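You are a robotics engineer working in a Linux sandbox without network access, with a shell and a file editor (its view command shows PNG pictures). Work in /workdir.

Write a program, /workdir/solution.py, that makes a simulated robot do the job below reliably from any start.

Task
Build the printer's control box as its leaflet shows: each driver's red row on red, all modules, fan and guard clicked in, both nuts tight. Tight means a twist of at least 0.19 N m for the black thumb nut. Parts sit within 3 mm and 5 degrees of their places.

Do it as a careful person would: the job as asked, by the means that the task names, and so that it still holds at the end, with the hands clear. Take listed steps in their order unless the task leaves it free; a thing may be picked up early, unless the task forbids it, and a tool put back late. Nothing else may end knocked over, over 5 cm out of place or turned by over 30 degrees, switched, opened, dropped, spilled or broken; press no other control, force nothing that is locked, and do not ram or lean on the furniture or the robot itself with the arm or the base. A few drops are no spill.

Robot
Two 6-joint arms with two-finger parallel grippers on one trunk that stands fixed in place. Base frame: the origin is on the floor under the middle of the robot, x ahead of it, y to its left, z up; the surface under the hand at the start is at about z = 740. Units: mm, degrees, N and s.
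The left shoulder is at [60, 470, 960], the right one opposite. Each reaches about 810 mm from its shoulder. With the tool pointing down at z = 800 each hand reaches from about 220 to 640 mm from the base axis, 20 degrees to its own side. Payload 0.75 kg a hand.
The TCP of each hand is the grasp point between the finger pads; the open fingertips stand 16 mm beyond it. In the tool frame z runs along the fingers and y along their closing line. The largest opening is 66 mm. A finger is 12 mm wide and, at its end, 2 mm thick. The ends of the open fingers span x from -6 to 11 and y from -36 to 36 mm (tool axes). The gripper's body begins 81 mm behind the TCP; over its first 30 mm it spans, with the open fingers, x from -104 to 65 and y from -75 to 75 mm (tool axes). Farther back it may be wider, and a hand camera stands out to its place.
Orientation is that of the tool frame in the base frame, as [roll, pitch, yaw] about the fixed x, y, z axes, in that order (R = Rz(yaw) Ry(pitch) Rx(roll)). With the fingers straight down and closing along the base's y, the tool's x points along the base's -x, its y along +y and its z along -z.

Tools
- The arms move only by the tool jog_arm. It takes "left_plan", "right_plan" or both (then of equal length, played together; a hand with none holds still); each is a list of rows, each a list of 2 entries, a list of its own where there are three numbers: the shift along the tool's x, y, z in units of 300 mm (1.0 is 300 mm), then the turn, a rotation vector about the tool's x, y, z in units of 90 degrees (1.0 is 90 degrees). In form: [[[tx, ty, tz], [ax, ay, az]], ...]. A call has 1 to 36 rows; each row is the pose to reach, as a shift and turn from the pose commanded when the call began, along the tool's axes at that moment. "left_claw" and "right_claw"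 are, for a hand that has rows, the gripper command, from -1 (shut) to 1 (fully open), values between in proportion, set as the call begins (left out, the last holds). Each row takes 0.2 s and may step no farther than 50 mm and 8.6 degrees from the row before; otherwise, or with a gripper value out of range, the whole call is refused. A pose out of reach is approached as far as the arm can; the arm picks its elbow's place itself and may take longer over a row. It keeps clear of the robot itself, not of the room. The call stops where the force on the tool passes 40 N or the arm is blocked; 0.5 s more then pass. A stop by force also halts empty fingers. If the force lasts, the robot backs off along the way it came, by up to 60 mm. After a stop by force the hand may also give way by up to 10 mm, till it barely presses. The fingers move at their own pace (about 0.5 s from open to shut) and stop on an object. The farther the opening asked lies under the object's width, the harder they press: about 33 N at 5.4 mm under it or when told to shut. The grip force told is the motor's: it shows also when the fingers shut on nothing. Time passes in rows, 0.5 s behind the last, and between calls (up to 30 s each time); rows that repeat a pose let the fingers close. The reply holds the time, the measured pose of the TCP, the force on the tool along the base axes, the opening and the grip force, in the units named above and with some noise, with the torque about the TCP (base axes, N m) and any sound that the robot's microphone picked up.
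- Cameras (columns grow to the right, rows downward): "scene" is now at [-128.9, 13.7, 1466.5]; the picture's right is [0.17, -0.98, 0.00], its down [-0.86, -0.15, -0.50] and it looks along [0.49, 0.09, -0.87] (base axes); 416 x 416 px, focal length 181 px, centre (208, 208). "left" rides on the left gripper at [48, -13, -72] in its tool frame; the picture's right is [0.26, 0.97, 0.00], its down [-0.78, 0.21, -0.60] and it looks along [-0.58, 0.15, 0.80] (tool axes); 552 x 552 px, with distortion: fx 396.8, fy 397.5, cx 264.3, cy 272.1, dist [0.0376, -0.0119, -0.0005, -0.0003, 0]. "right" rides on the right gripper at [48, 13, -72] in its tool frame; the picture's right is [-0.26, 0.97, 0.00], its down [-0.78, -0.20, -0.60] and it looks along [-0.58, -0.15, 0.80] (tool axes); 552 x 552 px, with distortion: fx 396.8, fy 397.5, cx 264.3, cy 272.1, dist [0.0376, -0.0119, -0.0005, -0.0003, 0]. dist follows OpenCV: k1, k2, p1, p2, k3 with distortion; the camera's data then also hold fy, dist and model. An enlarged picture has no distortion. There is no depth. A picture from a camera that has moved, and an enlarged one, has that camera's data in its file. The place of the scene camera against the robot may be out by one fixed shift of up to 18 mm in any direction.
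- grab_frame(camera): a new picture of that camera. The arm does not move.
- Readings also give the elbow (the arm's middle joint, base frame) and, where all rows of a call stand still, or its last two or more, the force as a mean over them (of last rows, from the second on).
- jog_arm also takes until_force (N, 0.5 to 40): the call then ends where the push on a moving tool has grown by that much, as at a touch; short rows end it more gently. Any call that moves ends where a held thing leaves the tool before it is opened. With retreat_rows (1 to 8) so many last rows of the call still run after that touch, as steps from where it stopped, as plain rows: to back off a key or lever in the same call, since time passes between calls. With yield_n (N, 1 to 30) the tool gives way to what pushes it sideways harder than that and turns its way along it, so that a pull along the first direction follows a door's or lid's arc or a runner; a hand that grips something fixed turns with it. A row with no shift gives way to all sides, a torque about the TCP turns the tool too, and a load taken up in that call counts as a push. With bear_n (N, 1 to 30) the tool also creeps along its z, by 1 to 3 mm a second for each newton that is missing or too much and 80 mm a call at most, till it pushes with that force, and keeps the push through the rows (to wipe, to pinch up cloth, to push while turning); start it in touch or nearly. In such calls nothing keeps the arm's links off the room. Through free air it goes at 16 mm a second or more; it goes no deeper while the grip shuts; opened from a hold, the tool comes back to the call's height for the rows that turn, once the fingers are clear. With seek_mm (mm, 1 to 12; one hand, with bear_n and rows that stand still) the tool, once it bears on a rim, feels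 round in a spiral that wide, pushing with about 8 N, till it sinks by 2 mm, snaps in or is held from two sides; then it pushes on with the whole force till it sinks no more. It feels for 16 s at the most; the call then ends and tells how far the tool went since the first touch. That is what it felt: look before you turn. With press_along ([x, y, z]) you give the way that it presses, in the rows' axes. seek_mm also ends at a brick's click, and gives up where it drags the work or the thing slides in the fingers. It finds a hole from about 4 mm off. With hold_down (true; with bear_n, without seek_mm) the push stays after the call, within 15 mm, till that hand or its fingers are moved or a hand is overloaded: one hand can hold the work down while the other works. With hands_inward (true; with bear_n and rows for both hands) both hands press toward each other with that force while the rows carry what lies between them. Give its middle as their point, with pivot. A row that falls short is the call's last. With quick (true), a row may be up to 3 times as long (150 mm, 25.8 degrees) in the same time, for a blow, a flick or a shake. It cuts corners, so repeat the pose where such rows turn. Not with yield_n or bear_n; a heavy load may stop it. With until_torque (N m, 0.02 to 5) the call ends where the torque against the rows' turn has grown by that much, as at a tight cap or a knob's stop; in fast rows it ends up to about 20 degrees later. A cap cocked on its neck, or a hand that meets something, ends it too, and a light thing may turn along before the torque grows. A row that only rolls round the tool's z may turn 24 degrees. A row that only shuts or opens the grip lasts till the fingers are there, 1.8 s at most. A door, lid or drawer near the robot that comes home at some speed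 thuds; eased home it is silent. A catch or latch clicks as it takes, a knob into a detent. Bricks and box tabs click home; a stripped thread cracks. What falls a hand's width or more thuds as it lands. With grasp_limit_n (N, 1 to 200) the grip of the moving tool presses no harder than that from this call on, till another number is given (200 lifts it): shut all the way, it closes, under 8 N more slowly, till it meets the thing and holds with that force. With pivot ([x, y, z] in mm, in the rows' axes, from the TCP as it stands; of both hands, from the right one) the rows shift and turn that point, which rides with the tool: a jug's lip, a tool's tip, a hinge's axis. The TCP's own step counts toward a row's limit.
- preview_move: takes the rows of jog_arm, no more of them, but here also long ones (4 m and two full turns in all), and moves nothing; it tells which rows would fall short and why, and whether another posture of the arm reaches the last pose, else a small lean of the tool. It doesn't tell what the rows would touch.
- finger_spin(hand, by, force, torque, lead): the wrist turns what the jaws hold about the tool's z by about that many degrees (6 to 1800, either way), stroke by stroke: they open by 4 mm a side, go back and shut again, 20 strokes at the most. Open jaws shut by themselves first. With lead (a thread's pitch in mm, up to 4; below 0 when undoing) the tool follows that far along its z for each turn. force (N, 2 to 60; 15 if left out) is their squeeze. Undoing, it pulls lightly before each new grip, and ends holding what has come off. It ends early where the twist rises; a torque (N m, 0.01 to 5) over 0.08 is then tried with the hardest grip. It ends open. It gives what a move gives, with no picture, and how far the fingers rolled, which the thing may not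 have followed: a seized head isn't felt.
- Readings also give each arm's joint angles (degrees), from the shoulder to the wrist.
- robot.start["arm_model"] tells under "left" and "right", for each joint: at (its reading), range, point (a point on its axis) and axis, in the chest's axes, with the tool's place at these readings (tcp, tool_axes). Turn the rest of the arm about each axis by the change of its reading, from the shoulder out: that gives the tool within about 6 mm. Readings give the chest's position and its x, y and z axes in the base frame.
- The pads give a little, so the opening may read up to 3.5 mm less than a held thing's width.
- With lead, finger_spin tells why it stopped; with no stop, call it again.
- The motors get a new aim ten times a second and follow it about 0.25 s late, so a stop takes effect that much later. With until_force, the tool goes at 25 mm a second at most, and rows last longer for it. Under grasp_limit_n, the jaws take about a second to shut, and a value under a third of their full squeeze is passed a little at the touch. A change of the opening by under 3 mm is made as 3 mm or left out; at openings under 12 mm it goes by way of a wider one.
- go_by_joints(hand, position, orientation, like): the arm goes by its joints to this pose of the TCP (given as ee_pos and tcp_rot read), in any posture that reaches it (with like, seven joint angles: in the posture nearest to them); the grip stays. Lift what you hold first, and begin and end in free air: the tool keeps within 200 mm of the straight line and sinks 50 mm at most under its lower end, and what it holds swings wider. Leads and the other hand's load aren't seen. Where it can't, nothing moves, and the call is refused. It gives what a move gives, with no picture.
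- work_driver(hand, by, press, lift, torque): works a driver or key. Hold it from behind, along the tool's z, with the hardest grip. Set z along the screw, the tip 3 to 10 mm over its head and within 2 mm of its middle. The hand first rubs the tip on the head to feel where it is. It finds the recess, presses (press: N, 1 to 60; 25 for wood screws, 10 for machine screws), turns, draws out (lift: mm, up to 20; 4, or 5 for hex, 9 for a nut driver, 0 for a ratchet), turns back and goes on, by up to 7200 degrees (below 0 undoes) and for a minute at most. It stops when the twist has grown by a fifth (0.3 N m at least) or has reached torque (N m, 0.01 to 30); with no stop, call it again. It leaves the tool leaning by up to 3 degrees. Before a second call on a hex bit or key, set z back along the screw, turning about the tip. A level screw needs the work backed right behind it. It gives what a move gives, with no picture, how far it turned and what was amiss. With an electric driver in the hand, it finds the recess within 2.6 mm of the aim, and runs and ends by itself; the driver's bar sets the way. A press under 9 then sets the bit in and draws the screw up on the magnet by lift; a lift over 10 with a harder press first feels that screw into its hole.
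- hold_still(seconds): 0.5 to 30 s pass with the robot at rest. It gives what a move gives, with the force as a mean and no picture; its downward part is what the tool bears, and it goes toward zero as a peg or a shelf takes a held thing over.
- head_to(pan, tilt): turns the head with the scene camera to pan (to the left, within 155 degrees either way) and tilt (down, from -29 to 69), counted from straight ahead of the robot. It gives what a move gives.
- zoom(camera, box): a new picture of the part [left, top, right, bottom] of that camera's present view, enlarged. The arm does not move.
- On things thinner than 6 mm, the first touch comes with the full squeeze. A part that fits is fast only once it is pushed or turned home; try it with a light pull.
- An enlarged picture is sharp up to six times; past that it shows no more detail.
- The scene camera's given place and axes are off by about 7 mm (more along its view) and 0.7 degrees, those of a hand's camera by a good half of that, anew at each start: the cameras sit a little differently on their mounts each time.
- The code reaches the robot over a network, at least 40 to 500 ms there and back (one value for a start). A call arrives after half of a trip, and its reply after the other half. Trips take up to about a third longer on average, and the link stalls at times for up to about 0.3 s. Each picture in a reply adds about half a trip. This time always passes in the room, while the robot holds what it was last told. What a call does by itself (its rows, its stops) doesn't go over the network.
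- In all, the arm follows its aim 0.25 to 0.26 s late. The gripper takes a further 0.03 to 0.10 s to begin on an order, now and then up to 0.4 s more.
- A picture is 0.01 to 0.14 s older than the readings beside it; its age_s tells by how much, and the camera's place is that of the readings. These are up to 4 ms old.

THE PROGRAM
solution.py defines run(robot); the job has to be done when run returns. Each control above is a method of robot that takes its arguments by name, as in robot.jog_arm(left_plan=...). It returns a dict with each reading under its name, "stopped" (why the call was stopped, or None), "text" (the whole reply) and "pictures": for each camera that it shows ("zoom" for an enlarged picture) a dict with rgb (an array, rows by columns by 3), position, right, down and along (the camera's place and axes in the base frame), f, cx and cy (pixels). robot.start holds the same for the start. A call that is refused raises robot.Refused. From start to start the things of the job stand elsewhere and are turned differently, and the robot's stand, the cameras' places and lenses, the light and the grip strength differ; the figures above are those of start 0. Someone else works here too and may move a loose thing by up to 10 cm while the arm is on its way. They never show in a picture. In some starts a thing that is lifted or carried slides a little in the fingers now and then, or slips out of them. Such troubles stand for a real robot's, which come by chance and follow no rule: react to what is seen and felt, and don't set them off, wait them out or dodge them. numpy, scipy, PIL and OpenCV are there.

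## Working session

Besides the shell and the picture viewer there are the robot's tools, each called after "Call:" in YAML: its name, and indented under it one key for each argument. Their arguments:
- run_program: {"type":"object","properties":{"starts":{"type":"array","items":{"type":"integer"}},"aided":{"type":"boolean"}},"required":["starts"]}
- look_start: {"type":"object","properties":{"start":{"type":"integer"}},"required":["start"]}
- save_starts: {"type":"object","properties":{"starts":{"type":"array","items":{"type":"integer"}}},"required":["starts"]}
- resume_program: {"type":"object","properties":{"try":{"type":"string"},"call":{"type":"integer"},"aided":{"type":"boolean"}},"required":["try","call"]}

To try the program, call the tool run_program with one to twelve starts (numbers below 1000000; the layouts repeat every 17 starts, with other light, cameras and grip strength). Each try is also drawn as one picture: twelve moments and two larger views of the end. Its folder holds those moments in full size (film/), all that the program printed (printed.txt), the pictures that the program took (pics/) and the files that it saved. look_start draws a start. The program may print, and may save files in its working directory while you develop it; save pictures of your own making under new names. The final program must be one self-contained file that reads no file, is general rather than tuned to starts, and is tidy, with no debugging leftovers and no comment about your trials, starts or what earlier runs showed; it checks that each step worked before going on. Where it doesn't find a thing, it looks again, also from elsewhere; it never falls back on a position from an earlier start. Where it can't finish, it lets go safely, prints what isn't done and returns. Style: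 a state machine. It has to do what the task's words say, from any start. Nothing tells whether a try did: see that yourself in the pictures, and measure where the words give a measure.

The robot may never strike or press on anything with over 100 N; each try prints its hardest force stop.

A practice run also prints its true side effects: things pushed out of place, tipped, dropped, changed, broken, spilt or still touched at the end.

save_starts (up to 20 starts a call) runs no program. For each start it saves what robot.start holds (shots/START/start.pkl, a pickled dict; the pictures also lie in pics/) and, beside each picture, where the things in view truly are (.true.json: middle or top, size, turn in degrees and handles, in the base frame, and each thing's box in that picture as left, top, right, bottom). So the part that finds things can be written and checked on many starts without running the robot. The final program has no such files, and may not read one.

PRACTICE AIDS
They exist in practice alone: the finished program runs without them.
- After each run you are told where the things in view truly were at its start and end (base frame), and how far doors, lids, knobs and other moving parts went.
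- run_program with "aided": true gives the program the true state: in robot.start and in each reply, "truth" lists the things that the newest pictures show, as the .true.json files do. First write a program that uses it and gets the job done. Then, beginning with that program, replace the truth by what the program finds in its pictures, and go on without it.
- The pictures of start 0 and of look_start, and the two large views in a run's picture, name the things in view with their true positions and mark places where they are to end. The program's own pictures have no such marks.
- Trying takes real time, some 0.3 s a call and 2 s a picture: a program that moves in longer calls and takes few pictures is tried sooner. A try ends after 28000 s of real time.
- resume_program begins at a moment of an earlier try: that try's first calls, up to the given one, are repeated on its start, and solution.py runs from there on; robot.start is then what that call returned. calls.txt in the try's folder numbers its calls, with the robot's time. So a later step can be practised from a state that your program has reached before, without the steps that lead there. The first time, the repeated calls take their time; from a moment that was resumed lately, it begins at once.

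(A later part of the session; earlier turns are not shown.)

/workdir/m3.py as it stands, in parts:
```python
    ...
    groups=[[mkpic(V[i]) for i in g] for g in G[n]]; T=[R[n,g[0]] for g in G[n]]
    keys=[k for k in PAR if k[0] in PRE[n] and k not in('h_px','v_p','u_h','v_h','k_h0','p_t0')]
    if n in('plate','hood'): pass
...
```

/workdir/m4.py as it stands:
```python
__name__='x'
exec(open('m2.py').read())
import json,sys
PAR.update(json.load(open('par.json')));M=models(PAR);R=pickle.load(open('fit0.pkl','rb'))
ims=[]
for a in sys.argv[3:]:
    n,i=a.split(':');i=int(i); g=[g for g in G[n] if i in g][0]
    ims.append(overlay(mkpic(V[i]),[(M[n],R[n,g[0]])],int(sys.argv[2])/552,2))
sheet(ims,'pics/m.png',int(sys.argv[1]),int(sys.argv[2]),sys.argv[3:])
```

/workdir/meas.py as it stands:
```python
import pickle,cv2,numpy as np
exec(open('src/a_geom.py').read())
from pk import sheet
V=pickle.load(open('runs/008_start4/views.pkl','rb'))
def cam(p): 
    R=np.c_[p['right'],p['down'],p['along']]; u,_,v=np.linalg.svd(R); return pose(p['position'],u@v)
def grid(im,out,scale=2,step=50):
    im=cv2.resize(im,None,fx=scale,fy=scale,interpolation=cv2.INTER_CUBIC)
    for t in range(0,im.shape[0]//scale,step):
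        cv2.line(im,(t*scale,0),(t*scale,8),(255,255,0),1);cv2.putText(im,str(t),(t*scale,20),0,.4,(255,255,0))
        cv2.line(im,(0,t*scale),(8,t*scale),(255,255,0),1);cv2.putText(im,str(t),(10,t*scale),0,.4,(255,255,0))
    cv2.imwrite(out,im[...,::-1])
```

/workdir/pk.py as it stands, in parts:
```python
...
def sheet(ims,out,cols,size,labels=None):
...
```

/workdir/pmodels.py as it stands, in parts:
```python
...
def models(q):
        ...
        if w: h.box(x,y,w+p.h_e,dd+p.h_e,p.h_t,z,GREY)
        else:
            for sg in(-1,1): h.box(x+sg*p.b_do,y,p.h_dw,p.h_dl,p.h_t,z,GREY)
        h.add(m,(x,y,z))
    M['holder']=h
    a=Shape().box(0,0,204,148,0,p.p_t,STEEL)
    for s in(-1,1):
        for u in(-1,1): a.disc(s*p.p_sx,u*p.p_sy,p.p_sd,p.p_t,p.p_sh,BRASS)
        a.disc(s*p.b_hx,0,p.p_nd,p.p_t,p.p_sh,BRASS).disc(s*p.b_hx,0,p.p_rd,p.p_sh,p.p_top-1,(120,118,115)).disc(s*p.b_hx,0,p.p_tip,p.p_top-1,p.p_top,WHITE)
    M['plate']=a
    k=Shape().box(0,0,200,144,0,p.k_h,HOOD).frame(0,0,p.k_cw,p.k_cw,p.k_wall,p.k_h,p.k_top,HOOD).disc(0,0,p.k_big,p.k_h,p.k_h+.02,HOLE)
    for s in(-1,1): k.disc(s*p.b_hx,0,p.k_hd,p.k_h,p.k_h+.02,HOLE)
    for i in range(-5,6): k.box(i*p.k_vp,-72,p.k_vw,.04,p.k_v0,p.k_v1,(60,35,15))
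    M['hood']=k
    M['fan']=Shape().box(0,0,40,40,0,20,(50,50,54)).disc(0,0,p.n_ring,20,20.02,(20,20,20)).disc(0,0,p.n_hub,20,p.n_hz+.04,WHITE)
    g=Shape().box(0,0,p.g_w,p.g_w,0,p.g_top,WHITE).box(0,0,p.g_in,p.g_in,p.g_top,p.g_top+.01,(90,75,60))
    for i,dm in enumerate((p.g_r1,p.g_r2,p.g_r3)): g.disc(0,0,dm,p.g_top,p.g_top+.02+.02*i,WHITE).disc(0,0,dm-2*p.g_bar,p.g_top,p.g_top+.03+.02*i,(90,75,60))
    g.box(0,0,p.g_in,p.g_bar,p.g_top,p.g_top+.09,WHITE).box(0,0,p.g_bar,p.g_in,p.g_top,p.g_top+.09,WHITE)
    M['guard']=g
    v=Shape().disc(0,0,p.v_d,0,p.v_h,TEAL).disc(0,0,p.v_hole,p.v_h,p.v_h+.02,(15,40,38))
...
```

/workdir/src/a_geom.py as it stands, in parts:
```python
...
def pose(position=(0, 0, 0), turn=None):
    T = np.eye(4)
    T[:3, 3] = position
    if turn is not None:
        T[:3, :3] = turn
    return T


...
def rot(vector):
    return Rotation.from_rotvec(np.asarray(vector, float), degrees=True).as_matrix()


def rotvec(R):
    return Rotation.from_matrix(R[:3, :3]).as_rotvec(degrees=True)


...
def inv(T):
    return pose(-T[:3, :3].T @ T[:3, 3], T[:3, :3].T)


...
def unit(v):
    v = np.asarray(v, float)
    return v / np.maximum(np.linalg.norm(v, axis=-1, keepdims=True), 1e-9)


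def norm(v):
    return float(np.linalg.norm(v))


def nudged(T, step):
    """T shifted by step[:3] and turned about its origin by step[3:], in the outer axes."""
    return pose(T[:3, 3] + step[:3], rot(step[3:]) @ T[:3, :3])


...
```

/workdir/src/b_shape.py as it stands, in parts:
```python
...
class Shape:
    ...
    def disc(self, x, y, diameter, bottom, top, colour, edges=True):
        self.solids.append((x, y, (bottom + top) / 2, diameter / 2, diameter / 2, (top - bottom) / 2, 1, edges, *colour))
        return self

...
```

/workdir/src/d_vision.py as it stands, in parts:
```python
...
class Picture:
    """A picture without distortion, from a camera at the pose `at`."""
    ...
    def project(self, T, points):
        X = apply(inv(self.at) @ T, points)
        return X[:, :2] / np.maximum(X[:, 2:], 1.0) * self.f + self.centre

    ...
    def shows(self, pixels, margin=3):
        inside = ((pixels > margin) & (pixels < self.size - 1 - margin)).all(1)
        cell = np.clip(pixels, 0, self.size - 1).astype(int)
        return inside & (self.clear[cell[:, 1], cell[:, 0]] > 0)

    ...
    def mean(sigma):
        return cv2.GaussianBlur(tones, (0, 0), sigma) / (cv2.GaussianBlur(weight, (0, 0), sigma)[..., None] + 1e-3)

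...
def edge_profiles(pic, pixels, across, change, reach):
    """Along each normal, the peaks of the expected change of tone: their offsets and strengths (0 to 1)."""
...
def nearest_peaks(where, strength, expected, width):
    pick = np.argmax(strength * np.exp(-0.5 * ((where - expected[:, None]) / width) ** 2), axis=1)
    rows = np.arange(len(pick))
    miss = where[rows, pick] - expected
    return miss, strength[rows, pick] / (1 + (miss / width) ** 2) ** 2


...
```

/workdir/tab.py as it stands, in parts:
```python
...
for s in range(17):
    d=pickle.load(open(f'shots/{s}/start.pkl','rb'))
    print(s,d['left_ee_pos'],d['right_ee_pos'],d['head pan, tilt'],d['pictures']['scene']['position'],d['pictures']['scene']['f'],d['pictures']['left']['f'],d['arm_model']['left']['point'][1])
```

View /workdir/pics/m.png

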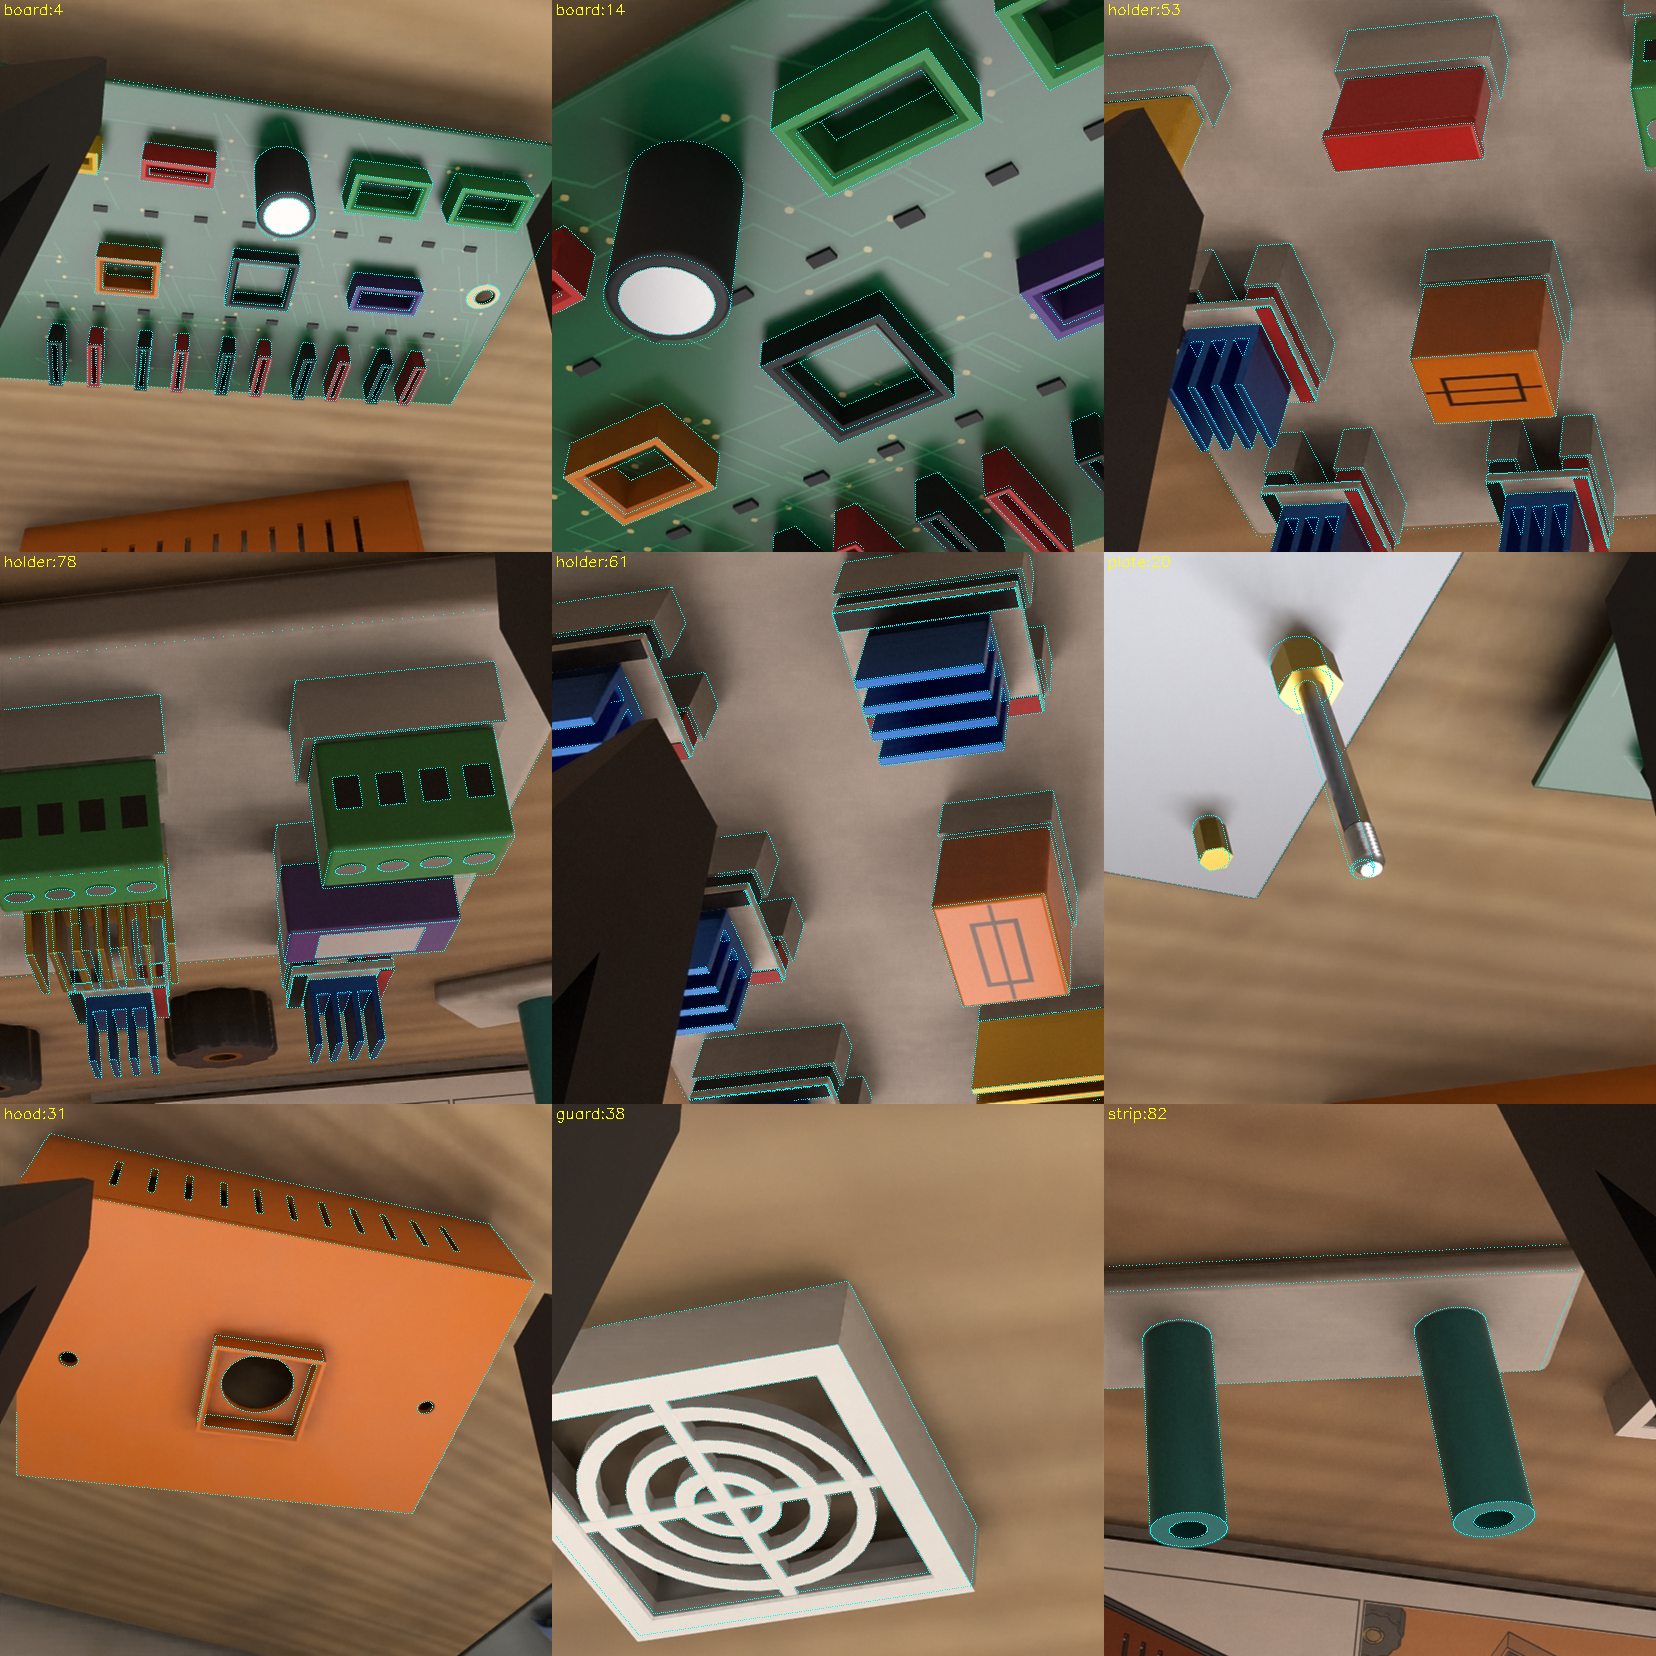

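```bash
cd /workdir
python3 - <<'E'
import json,re
s=open('/workdir/pmodels.py').read()
s=s.replace("a.disc(s*p.b_hx,0,p.p_nd,p.p_t,p.p_sh,BRASS).disc(s*p.b_hx,0,p.p_rd,p.p_sh,p.p_top-1,(120,118,115)).disc(s*p.b_hx,0,p.p_tip,p.p_top-1,p.p_top,WHITE)","a.disc(s*p.p_x,0,p.p_nd,p.p_t,p.p_sh,BRASS).disc(s*p.p_x,0,p.p_rd,p.p_sh,p.p_top-1,(100,98,95)).disc(s*p.p_x,0,p.p_tip,p.p_top-1,p.p_top,WHITE)")
s=s.replace("k.disc(s*p.b_hx,0,p.k_hd","k.disc(s*p.k_x,0,p.k_hd").replace(" p_t=3,"," p_x=80,k_x=80,p_t=3,")
open('/workdir/pmodels.py','w').write(s)
p=json.load(open('/workdir/par.json'))
for k in p:
    if k in('h_t','h_dh','h_rh','h_sh','h_oh','h_th','h_fh'): p[k]+=0.9
p.update(h_t=8,p_t=4,p_sh=14.5,p_top=70,p_rd=6,p_x=80,k_x=80,k_h=56,k_top=64,k_wall=2.2,s_b=2.5,b_hole=7,b_hx=80,v_d=13.5,g_w=45,p_tip=4)
json.dump(p,open('/workdir/par.json','w'))
s=open('/workdir/m3.py').read().replace("('h_px','v_p','u_h','v_h','k_h0','p_t0')","('h_px','v_p','u_h','v_h','k_top','p_top','h_t','g_w')")
open('/workdir/m3.py','w').write(s)
E
python3 m3.py board holder plate hood guard; python3 - <<'E'
exec(open('/workdir/meas.py').read())
ims=[V[99]['rgb'][130:330,60:260],V[99]['rgb'][190:390,360:552],V[100]['rgb'][130:330,100:300],V[100]['rgb'][190:390,320:520],V[14]['rgb'][0:230,210:440],V[2]['rgb'][150:450,100:400]]
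ims=[np.clip(((i/255.)**.6)*255,0,255).astype('u1') for i in ims]
sheet(ims,'pics/m.png',3,500)
E
```

```text
board share 0.65 b_t=1.62 b_hx=79.36 b_hole=6.41? b_ring=12.05 b_dp=29.07 b_dy=42.18 b_do=6.42 b_dw=4.52 b_dl=22.65 b_dh=7.76 b_dwall=1.47 b_rx=-42.12 b_rw=23.34 b_rd=11.32 b_rh=6.85 b_wall=2.31 b_sw=21.33 b_sh=4.86 b_ox=42.10 b_ow=19.37 b_od=15.38 b_oh=6.91 b_my=0.07 b_fy=-42.02 b_t1=-62.16 b_t2=-30.09 b_tw=22.98 b_td=13.33 b_th=7.86 b_cx=0.99 b_cd=15.95 b_ch=22.16 b_ct=12.10 b_f1=30.07 b_f2=61.12 b_fw=19.96 b_fd=6.76 b_fh=8.86
holder share 0.59 h_w=166.66 h_d=131.21 h_py=46.01 h_dh=16.61 h_rh=15.33 h_sh=12.96 h_oh=15.57 h_th=15.82 h_fh=16.98 h_dw=5.37 h_dl=23.42 h_e=0.62 d_rw=4.29 d_rl=22.35 d_rh=2.47 d_pw=17.48 d_pl=22.39 d_pt=1.62 d_sx=7.46 d_sw=2.58 d_sl=22.09 d_hw=11.96 d_hl=14.80 d_hb=2.71 d_top=15.85 d_ft=1.17 r_w=24.46 r_d=15.47 r_top=10.70 r_lw=15.36 r_ld=11.69 s_w=21.96 s_d=21.88 s_b=2.99 s_top=14.01 s_ft=1.18 o_w=18.62 o_d=15.06 o_top=14.20 t_w=20.74 t_d=12.83 t_top=14.36 t_p=5.00 t_s=3.58 t_hz=5.09 t_hw=3.05 t_hh=4.08 t_sy=0.22 f_w=18.69 f_d=4.65 f_b=10.93 f_cw=19.29 f_cd=5.91 f_top=12.43
plate share 0.59 p_x=80.55 p_t=4.76 p_sx=80.48 p_sy=53.45 p_sd=7.22 p_sh=15.53? p_nd=12.57 p_rd=5.59 p_tip=4.11?
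hood share 0.68 k_x=79.98? k_h=56.21 k_cw=45.44 k_wall=2.34 k_hd=7.28? k_big=31.71 k_vp=14.00 k_vw=2.73 k_v0=17.23? k_v1=41.01?
guard share 0.67 g_top=9.65 g_in=36.95 g_r1=34.49 g_r2=23.39 g_r3=12.28 g_bar=2.19
```

View /workdir/pics/m.png

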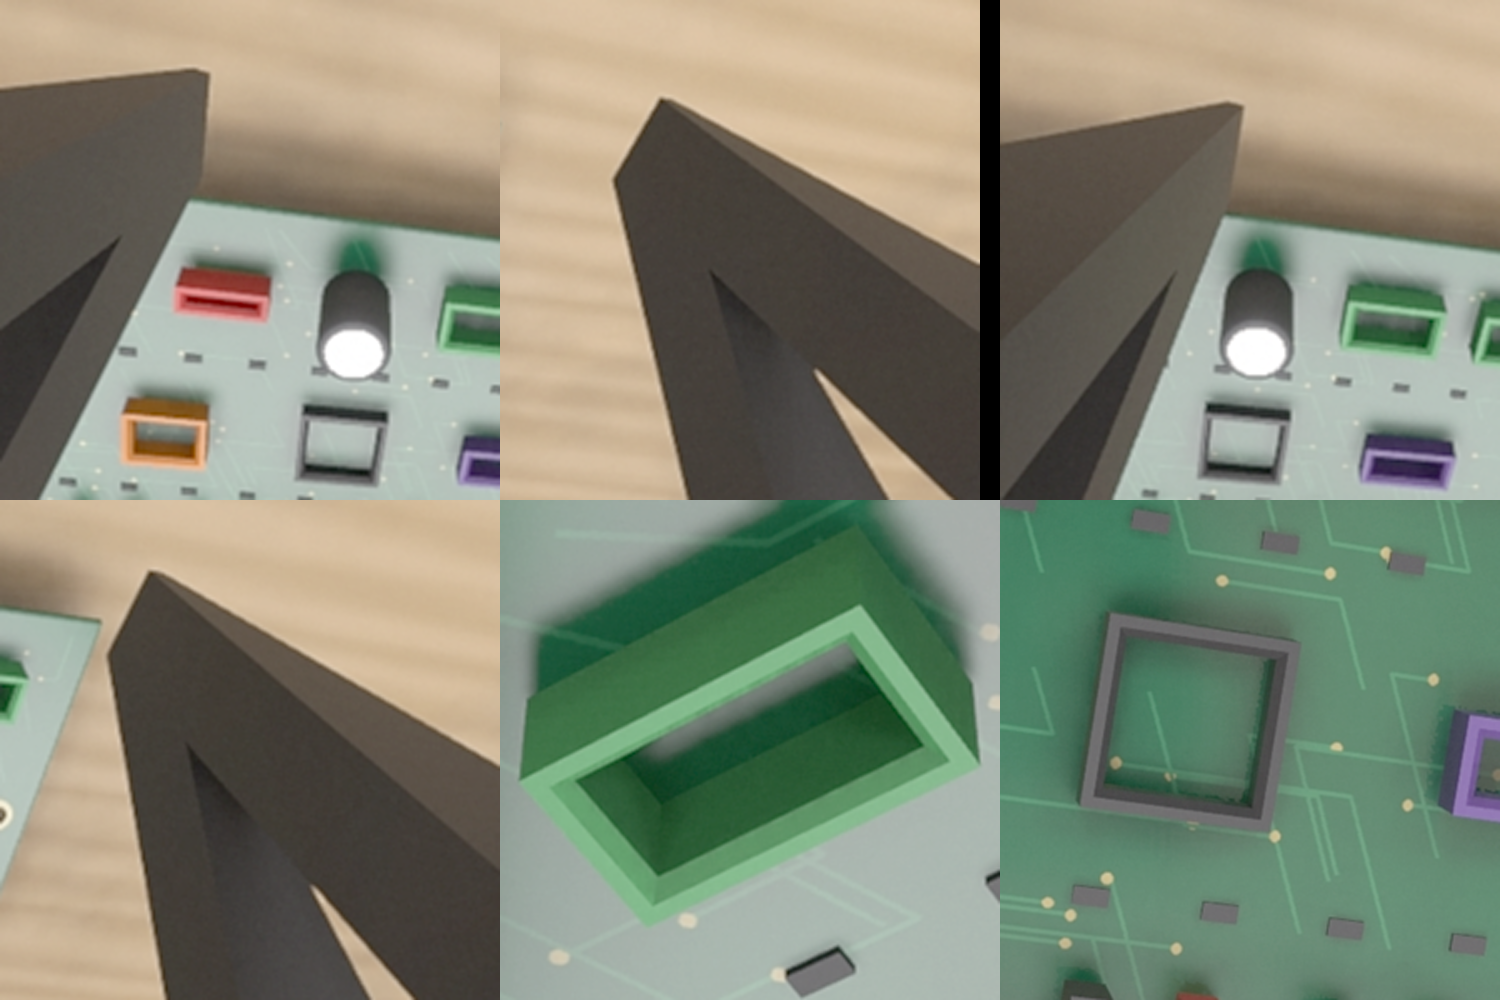

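```bash
cd /workdir; cat > m5.py <<'E'
__name__='x'
exec(open('m2.py').read())
from scipy.optimize import least_squares
def mount(h):
    s=-1 if h=='left' else 1
    return pose((48,13*s,-72),np.c_[[-.26*s,.97,0],[-.78,-.205*s,-.6],[-.58,-.15*s,.8]])
def tcp(r,h): return pose(r[h+'_ee_pos'],Rotation.from_euler('xyz',r[h+'_tcp_rot'],degrees=True).as_matrix())
items=[];Ms={'left':[],'right':[]}
for s in range(17):
    d=pickle.load(open(f'shots/{s}/start.pkl','rb'))
    for h in('left','right'):
        p=d['pictures'][h]; Ms[h].append(inv(tcp(d,h))@cam(p))
        K=np.array([[p['f'],0,p['cx']-.5],[0,p['fy'],p['cy']-.5],[0,0,1]]);K2=K.copy();K2[1,1]=K[0,0]
        items.append((h,[(dict(p,rgb=cv2.undistort(p['rgb'],K,p['dist'],None,K2)),66)]))
MT={}
for h in Ms:
    m=np.mean(Ms[h],0);u,_,v=np.linalg.svd(m[:3,:3]);MT[h]=pose(m[:3,3],u@v);print(h,MT[h][:3,3],rotvec(MT[h]),np.std(Ms[h],0)[:3,3])
items.append(('left',[(V[99+i],g) for i,g in enumerate((66,42.9,19.8))]))
items.append(('right',[(V[103+i],g) for i,g in enumerate((66,42.9,19.8))]))
# params: xa xb ya yb tt xc tc xd yd
def lines(q,g):
    xa,xb,ya,yb,tt,xc,tc,xd,yd,za=q; L=[]
    for s in(-1,1):
        A=np.array([xa,s*(g/2+ya),16]);B=np.array([xb,s*(g/2+yb),16+za]);A2=A+(0,s*tt,0);C2=np.array([xc,s*(g/2+tc),-24]);D=np.array([xd,s*(g/2+yd),-24])
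        L+=[(A,B,6,(0,s,-1)),(B,D,16,(1,s,0)),(A2,C2,16,(-1,-s,0))]
    P=np.vstack([a+(b-a)*np.linspace(.1,.9,n)[:,None] for a,b,n,_ in L]);W=np.vstack([np.tile(unit(b-a),(n,1)) for a,b,n,_ in L]);I=np.vstack([np.tile(i,(n,1)) for a,b,n,i in L])
    return P,W,I
q=np.array([6,-6,0,0,2,17,15,-20,0,0.]); D=np.zeros((len(items),6))
pics=[[Picture(p,MT[h]) for p,g in L] for h,L in items]
I4=np.eye(4)
def ev(i,q,d,reach):
    out=[]
    for pic,(p,g) in zip(pics[i],items[i][1]):
        pic.at=nudged(MT[items[i][0]],d);P,W,I=lines(q,g);u=pic.project(I4,P);ac=unit(pic.project(I4,P+.1*W)-u)[:,::-1]*(1,-1)
        ac*=-np.sign(((pic.project(I4,P+.1*I)-u)*ac).sum(1))[:,None]
        w,s=edge_profiles(pic,u,ac,np.tile(unit([1,.1,-.15]),(len(u),1)),reach); s=s*pic.shows(u)[:,None]
        out.append((u,ac,w,s))
    return out
def pr(i,q,d): 
    o=[]
    for pic,(p,g) in zip(pics[i],items[i][1]):
        pic.at=nudged(MT[items[i][0]],d);o.append(pic.project(I4,lines(q,g)[0]))
    return np.vstack(o)
q0=q.copy();K=len(q)
for reach in(30,20,12,8,4,3):
    rows=[];NP=K+6*len(items)
    for i in range(len(items)):
        u,ac,w,s=(np.vstack(a) for a in zip(*ev(i,q,D[i],reach)));J=np.zeros((len(u),NP))
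        for j in range(K): J[:,j]=((pr(i,q+1e-4*np.eye(K)[j],D[i])-u)*ac).sum(1)/1e-4
        for j in range(6): J[:,K+6*i+j]=((pr(i,q,D[i]+1e-4*np.eye(6)[j])-u)*ac).sum(1)/1e-4
        rows.append((J,w,s))
    J,w,s=(np.vstack(a) for a in zip(*rows));st=np.zeros(NP);base=np.diag(np.r_[np.full(K,1/9),np.tile([1/6]*3+[1/.07]*3,len(items))]);tgt=np.r_[q0-q,-D.ravel()]
    for width in np.geomspace(.7*reach,1,10):
        miss,wt=nearest_peaks(w,s,J@st,width);H=J.T@(J*wt[:,None])+base;st+=np.linalg.solve(H,J.T@(wt*miss)+base@(tgt-st))
    q=q+st[:K];D+=st[K:].reshape(-1,6);miss,wt=nearest_peaks(w,s,J@st,1.5);print(reach,q,wt.mean(),np.median(abs(miss)))
print(D[::2].mean(0),D[1::2].mean(0),D.std(0));print(D[8:10],D[-2:])
ims=[]
for i in(-2,-1):
    u=pr(i,q,D[i]).reshape(3,-1,2)
    for k in range(3):
        im=pics[i][k].rgb.copy()
        for a in u[k]: cv2.circle(im,(int(round(a[0])),int(round(a[1]))),1,(0,255,255),-1)
        ims.append(im)
sheet(ims,'pics/m.png',3,450)
E
python3 m5.py
```

```text
left [ 48.23 -12.7  -71.51] [-31.16 -23.98  72.44] [0.59 0.31 1.05]
right [ 48.2   13.31 -71.41] [-25.69 -33.37 100.8 ] [0.67 0.91 0.16]
30 [  7.4   -2.58  -0.92  -0.16   2.66  15.66  18.93 -17.     3.69   0.07] 0.6123872401906534 0.26287961293864814
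20 [  7.01  -2.82  -0.11  -0.01   2.61  15.14  19.76 -17.26   3.98   0.45] 0.7791700340251575 0.14556436046118684
12 [  7.03  -2.85  -0.05  -0.     2.48  15.17  19.65 -17.21   3.96   0.38] 0.7937355345167099 0.1356032319860877
8 [  7.03  -2.85  -0.06  -0.     2.5   15.17  19.65 -17.21   3.96   0.39] 0.794854008032707 0.13847801212448435
4 [  7.03  -2.85  -0.06  -0.     2.5   15.17  19.65 -17.21   3.95   0.4 ] 0.7943294840253358 0.13787259510667124
3 [  7.03  -2.85  -0.06  -0.     2.5   15.17  19.65 -17.21   3.95   0.4 ] 0.794202983434437 0.1375335410593279
[-0.49 -0.99 -3.58 -0.05 -0.02 -0.04] [ 0.3   0.02 -1.3   0.01 -0.02  0.04] [2.92 2.12 4.24 0.18 0.12 0.29]
[[ 0.32 -1.9  -5.54 -0.42  0.04  0.81]
 [ 1.12 -0.    4.3  -0.11  0.11  0.29]] [[-3.51 -4.04  4.67 -0.1   0.02 -0.18]
 [ 0.97  0.12  4.37 -0.04  0.23  0.34]]
```

View /workdir/pics/m.png

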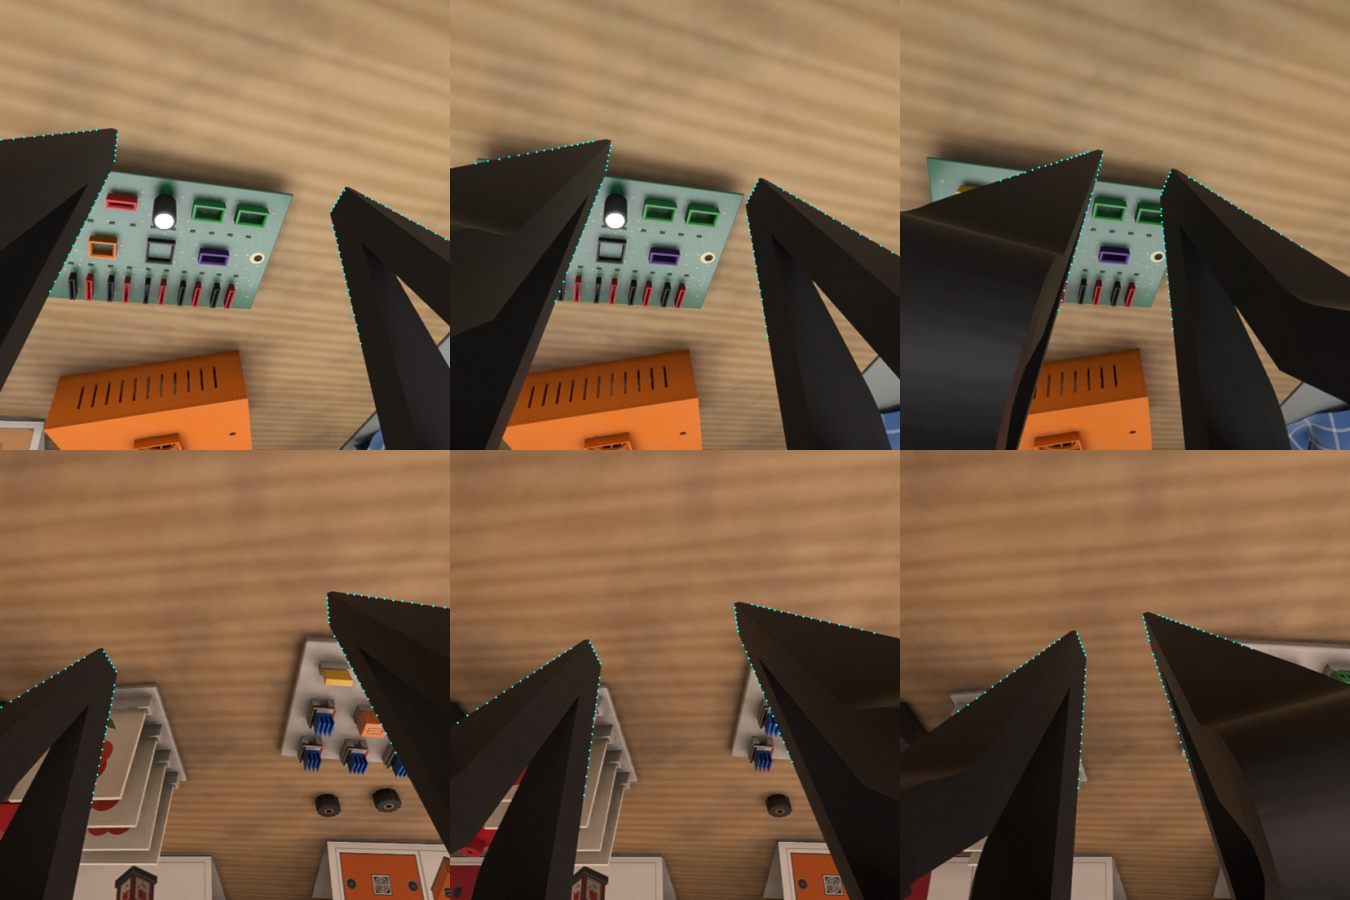

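```bash
cd /workdir
cat > x1.py <<'E'
import pickle
DOWN=np.diag([-1.,1,-1])
def tool(yaw,tilt=0): return rot((0,0,yaw))@rot((0,-tilt,0))@DOWN
def rd(r,h): return pose(r[h+'_ee_pos'],Rotation.from_euler('xyz',r[h+'_tcp_rot'],degrees=True).as_matrix())
def run(robot):
    rng=np.random.default_rng(0); out=[]; cmd={}
    def jog(h,T,rest=2,**k):
        d=inv(cmd[h])@T; v=rotvec(d); n=int(max(norm(d[:3,3])/30,norm(v)/5.5))+1
        rows=[[list(d[:3,3]*s/300),list(v*s/90)] for s in list(np.arange(1,n+1)/n)+[1]*rest]
        r=robot.jog_arm(**{h+'_plan':rows[:36]},**k); cmd[h]=T; return r
    def shot(h,r,tag,box=(0,0,552,552)):
        p=robot.zoom(camera=h,box=list(box))['pictures']['zoom']; p.update(tag=tag,hand=h,cmd=cmd[h],read={k:v for k,v in r.items() if k not in('pictures','text','truth')}); out.append(p)
    tr={t['name']:t for t in robot.start['truth']}
    for h,s in(('left',1),('right',-1)):
        robot.go_by_joints(hand=h,position=[220,520*s,1080],orientation=[180,0,180]); cmd[h]=pose((220,520*s,1080),DOWN)
    for h,s in(('left',1),('right',-1)):
        for c in(.3,-.3,1):
            shot(h,jog(h,cmd[h],4,**{h+'_claw':c}),'own')
        for name in (('main board','steel base plate') if s>0 else ('heat sink','steel base plate')):
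            P=np.array(tr[name]['centre']); k=0
            while k<(16 if name[0]!='s' else 7):
                yaw=rng.uniform(-100,40) if s>0 else rng.uniform(-40,100); R=tool(yaw,rng.uniform(-15,30))
                T=pose(P+rng.normal(0,20,3)-R@(np.array([48,-13*s,-72])+rng.uniform(190,330)*np.array([-.58,.15*s,.8])),R)
                w=T[:3,3]-200*R[:,2]
                if norm(w-(60,470*s,960))>590 or T[2,3]<850 or norm((w-(60,470*s,960))[:2])<200: continue
                shot(h,jog(h,T),name); k+=1
        P=np.array(tr['main board' if s>0 else 'heat sink']['centre'])
        T=pose(P+(-40,0,70),tool(0)); jog(h,T)
        for ax in range(3):
            for d in [1]*6+[-1]*8:
                T=nudged(T,np.eye(6)[ax]*d); r=jog(h,T,1); shot(h,r,'step')
        jog(h,pose((220,520*s,1080),DOWN))
    pickle.dump(out,open('views.pkl','wb')); pickle.dump((robot.start['arm_model'],tr),open('model.pkl','wb'))
E
cat src/a_geom.py x1.py > solution.py
```

```text
(no output)
```

Call:
run_program:
  starts: [4,5]
  aided: true

```text
start 4: the program ran to its end; ended at 276 s after 278 calls; force stops 0; side effects: none; picture: runs/009_start4/film.png
truly, at the start (base frame, mm): steel base plate middle [455.0, 71.0, 775.0], turned -95.0 degrees; main board middle [421.0, 303.0, 766.0], turned -89.0 degrees; vented hood middle [665.0, 334.0, 772.0], turned -72.0 degrees; motor driver middle [518.0, -133.0, 761.0], turned -100.0 degrees; motor driver middle [512.0, -172.0, 761.0], turned -100.0 degrees; motor driver middle [505.0, -212.0, 761.0], turned -100.0 degrees; motor driver middle [498.0, -251.0, 761.0], turned -100.0 degrees; motor driver middle [453.0, -243.0, 761.0], turned -100.0 degrees; radio module middle [473.0, -125.0, 757.0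], turned -100.0 degrees; heat sink middle [466.0, -164.0, 758.0], turned -100.0 degrees; heater relay middle [459.0, -204.0, 759.0], turned -100.0 degrees; terminal block middle [428.0, -117.0, 759.0], turned -100.0 degrees; terminal block middle [421.0, -156.0, 759.0], turned -100.0 degrees; red blade fuse middle [414.0, -196.0, 760.0], turned -100.0 degrees; yellow blade fuse middle [407.0, -235.0, 760.0], turned -100.0 degrees; cooling fan middle [639.0, 115.0, 750.0], turned -114.0 degrees
truly, at the end (base frame, mm): steel base plate middle [455.0, 71.0, 775.0], turned -95.0 degrees; main board middle [421.0, 303.0, 766.0], turned -89.0 degrees; vented hood middle [665.0, 334.0, 772.0], turned -72.0 degrees; spacer sleeve middle [612.0, -90.0, 766.0], turned 107.0 degrees; motor driver middle [518.0, -133.0, 761.0], turned -100.0 degrees; motor driver middle [512.0, -172.0, 761.0], turned -100.0 degrees; motor driver middle [505.0, -212.0, 761.0], turned -100.0 degrees; motor driver middle [498.0, -251.0, 761.0], turned -100.0 degrees; motor driver middle [453.0, -243.0, 761.0], turned -100.0 degrees; radio module middle [473.0, -125.0, 757.0], turned -100.0 degrees; heat sink middle [466.0, -164.0, 758.0], turned -100.0 degrees; heater relay middle [459.0, -204.0, 759.0], turned -100.0 degrees; terminal block middle [428.0, -117.0, 759.0], turned -100.0 degrees; terminal block middle [421.0, -156.0, 759.0], turned -100.0 degrees; red blade fuse middle [414.0, -196.0, 760.0], turned -100.0 degrees; yellow blade fuse middle [407.0, -235.0, 760.0], turned -100.0 degrees

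start 5: the program ran to its end; ended at 306 s after 278 calls; force stops 0; side effects: none; picture: runs/009_start5/film.png
truly, at the start (base frame, mm): steel base plate middle [471.0, 76.0, 775.0], turned -96.0 degrees; main board middle [455.0, 333.0, 766.0], turned -91.0 degrees; vented hood middle [642.0, 315.0, 772.0], turned -90.0 degrees; spacer sleeve middle [608.0, -30.0, 766.0], turned 107.0 degrees; spacer sleeve middle [623.0, -79.0, 766.0], turned 107.0 degrees; motor driver middle [530.0, -77.0, 761.0], turned -88.0 degrees; motor driver middle [531.0, -117.0, 761.0], turned -88.0 degrees; motor driver middle [533.0, -157.0, 761.0], turned -88.0 degrees; motor driver middle [534.0, -197.0, 761.0], turned -88.0 degrees; motor driver middle [488.0, -199.0, 761.0], turned -88.0 degrees; radio module middle [484.0, -79.0, 757.0], turned -88.0 degrees; heat sink middle [485.0, -119.0, 758.0], turned -88.0 degrees; heater relay middle [487.0, -159.0, 759.0], turned -88.0 degrees; terminal block middle [438.0, -80.0, 759.0], turned -88.0 degrees; terminal block middle [439.0, -120.0, 759.0], turned -88.0 degrees; red blade fuse middle [441.0, -160.0, 760.0], turned -88.0 degrees
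truly, at the end (base frame, mm): steel base plate middle [471.0, 76.0, 775.0], turned -96.0 degrees; main board middle [455.0, 333.0, 766.0], turned -91.0 degrees; vented hood middle [642.0, 315.0, 772.0], turned -90.0 degrees; spacer sleeve middle [608.0, -30.0, 766.0], turned 107.0 degrees; spacer sleeve middle [623.0, -79.0, 766.0], turned 107.0 degrees; motor driver middle [530.0, -77.0, 761.0], turned -88.0 degrees; motor driver middle [531.0, -117.0, 761.0], turned -88.0 degrees; motor driver middle [533.0, -157.0, 761.0], turned -88.0 degrees; motor driver middle [534.0, -197.0, 761.0], turned -88.0 degrees; motor driver middle [488.0, -199.0, 761.0], turned -88.0 degrees; radio module middle [484.0, -79.0, 757.0], turned -88.0 degrees; heat sink middle [485.0, -119.0, 758.0], turned -88.0 degrees; heater relay middle [487.0, -159.0, 759.0], turned -88.0 degrees; terminal block middle [438.0, -80.0, 759.0], turned -88.0 degrees; terminal block middle [439.0, -120.0, 759.0], turned -88.0 degrees; red blade fuse middle [441.0, -160.0, 760.0], turned -88.0 degrees
```

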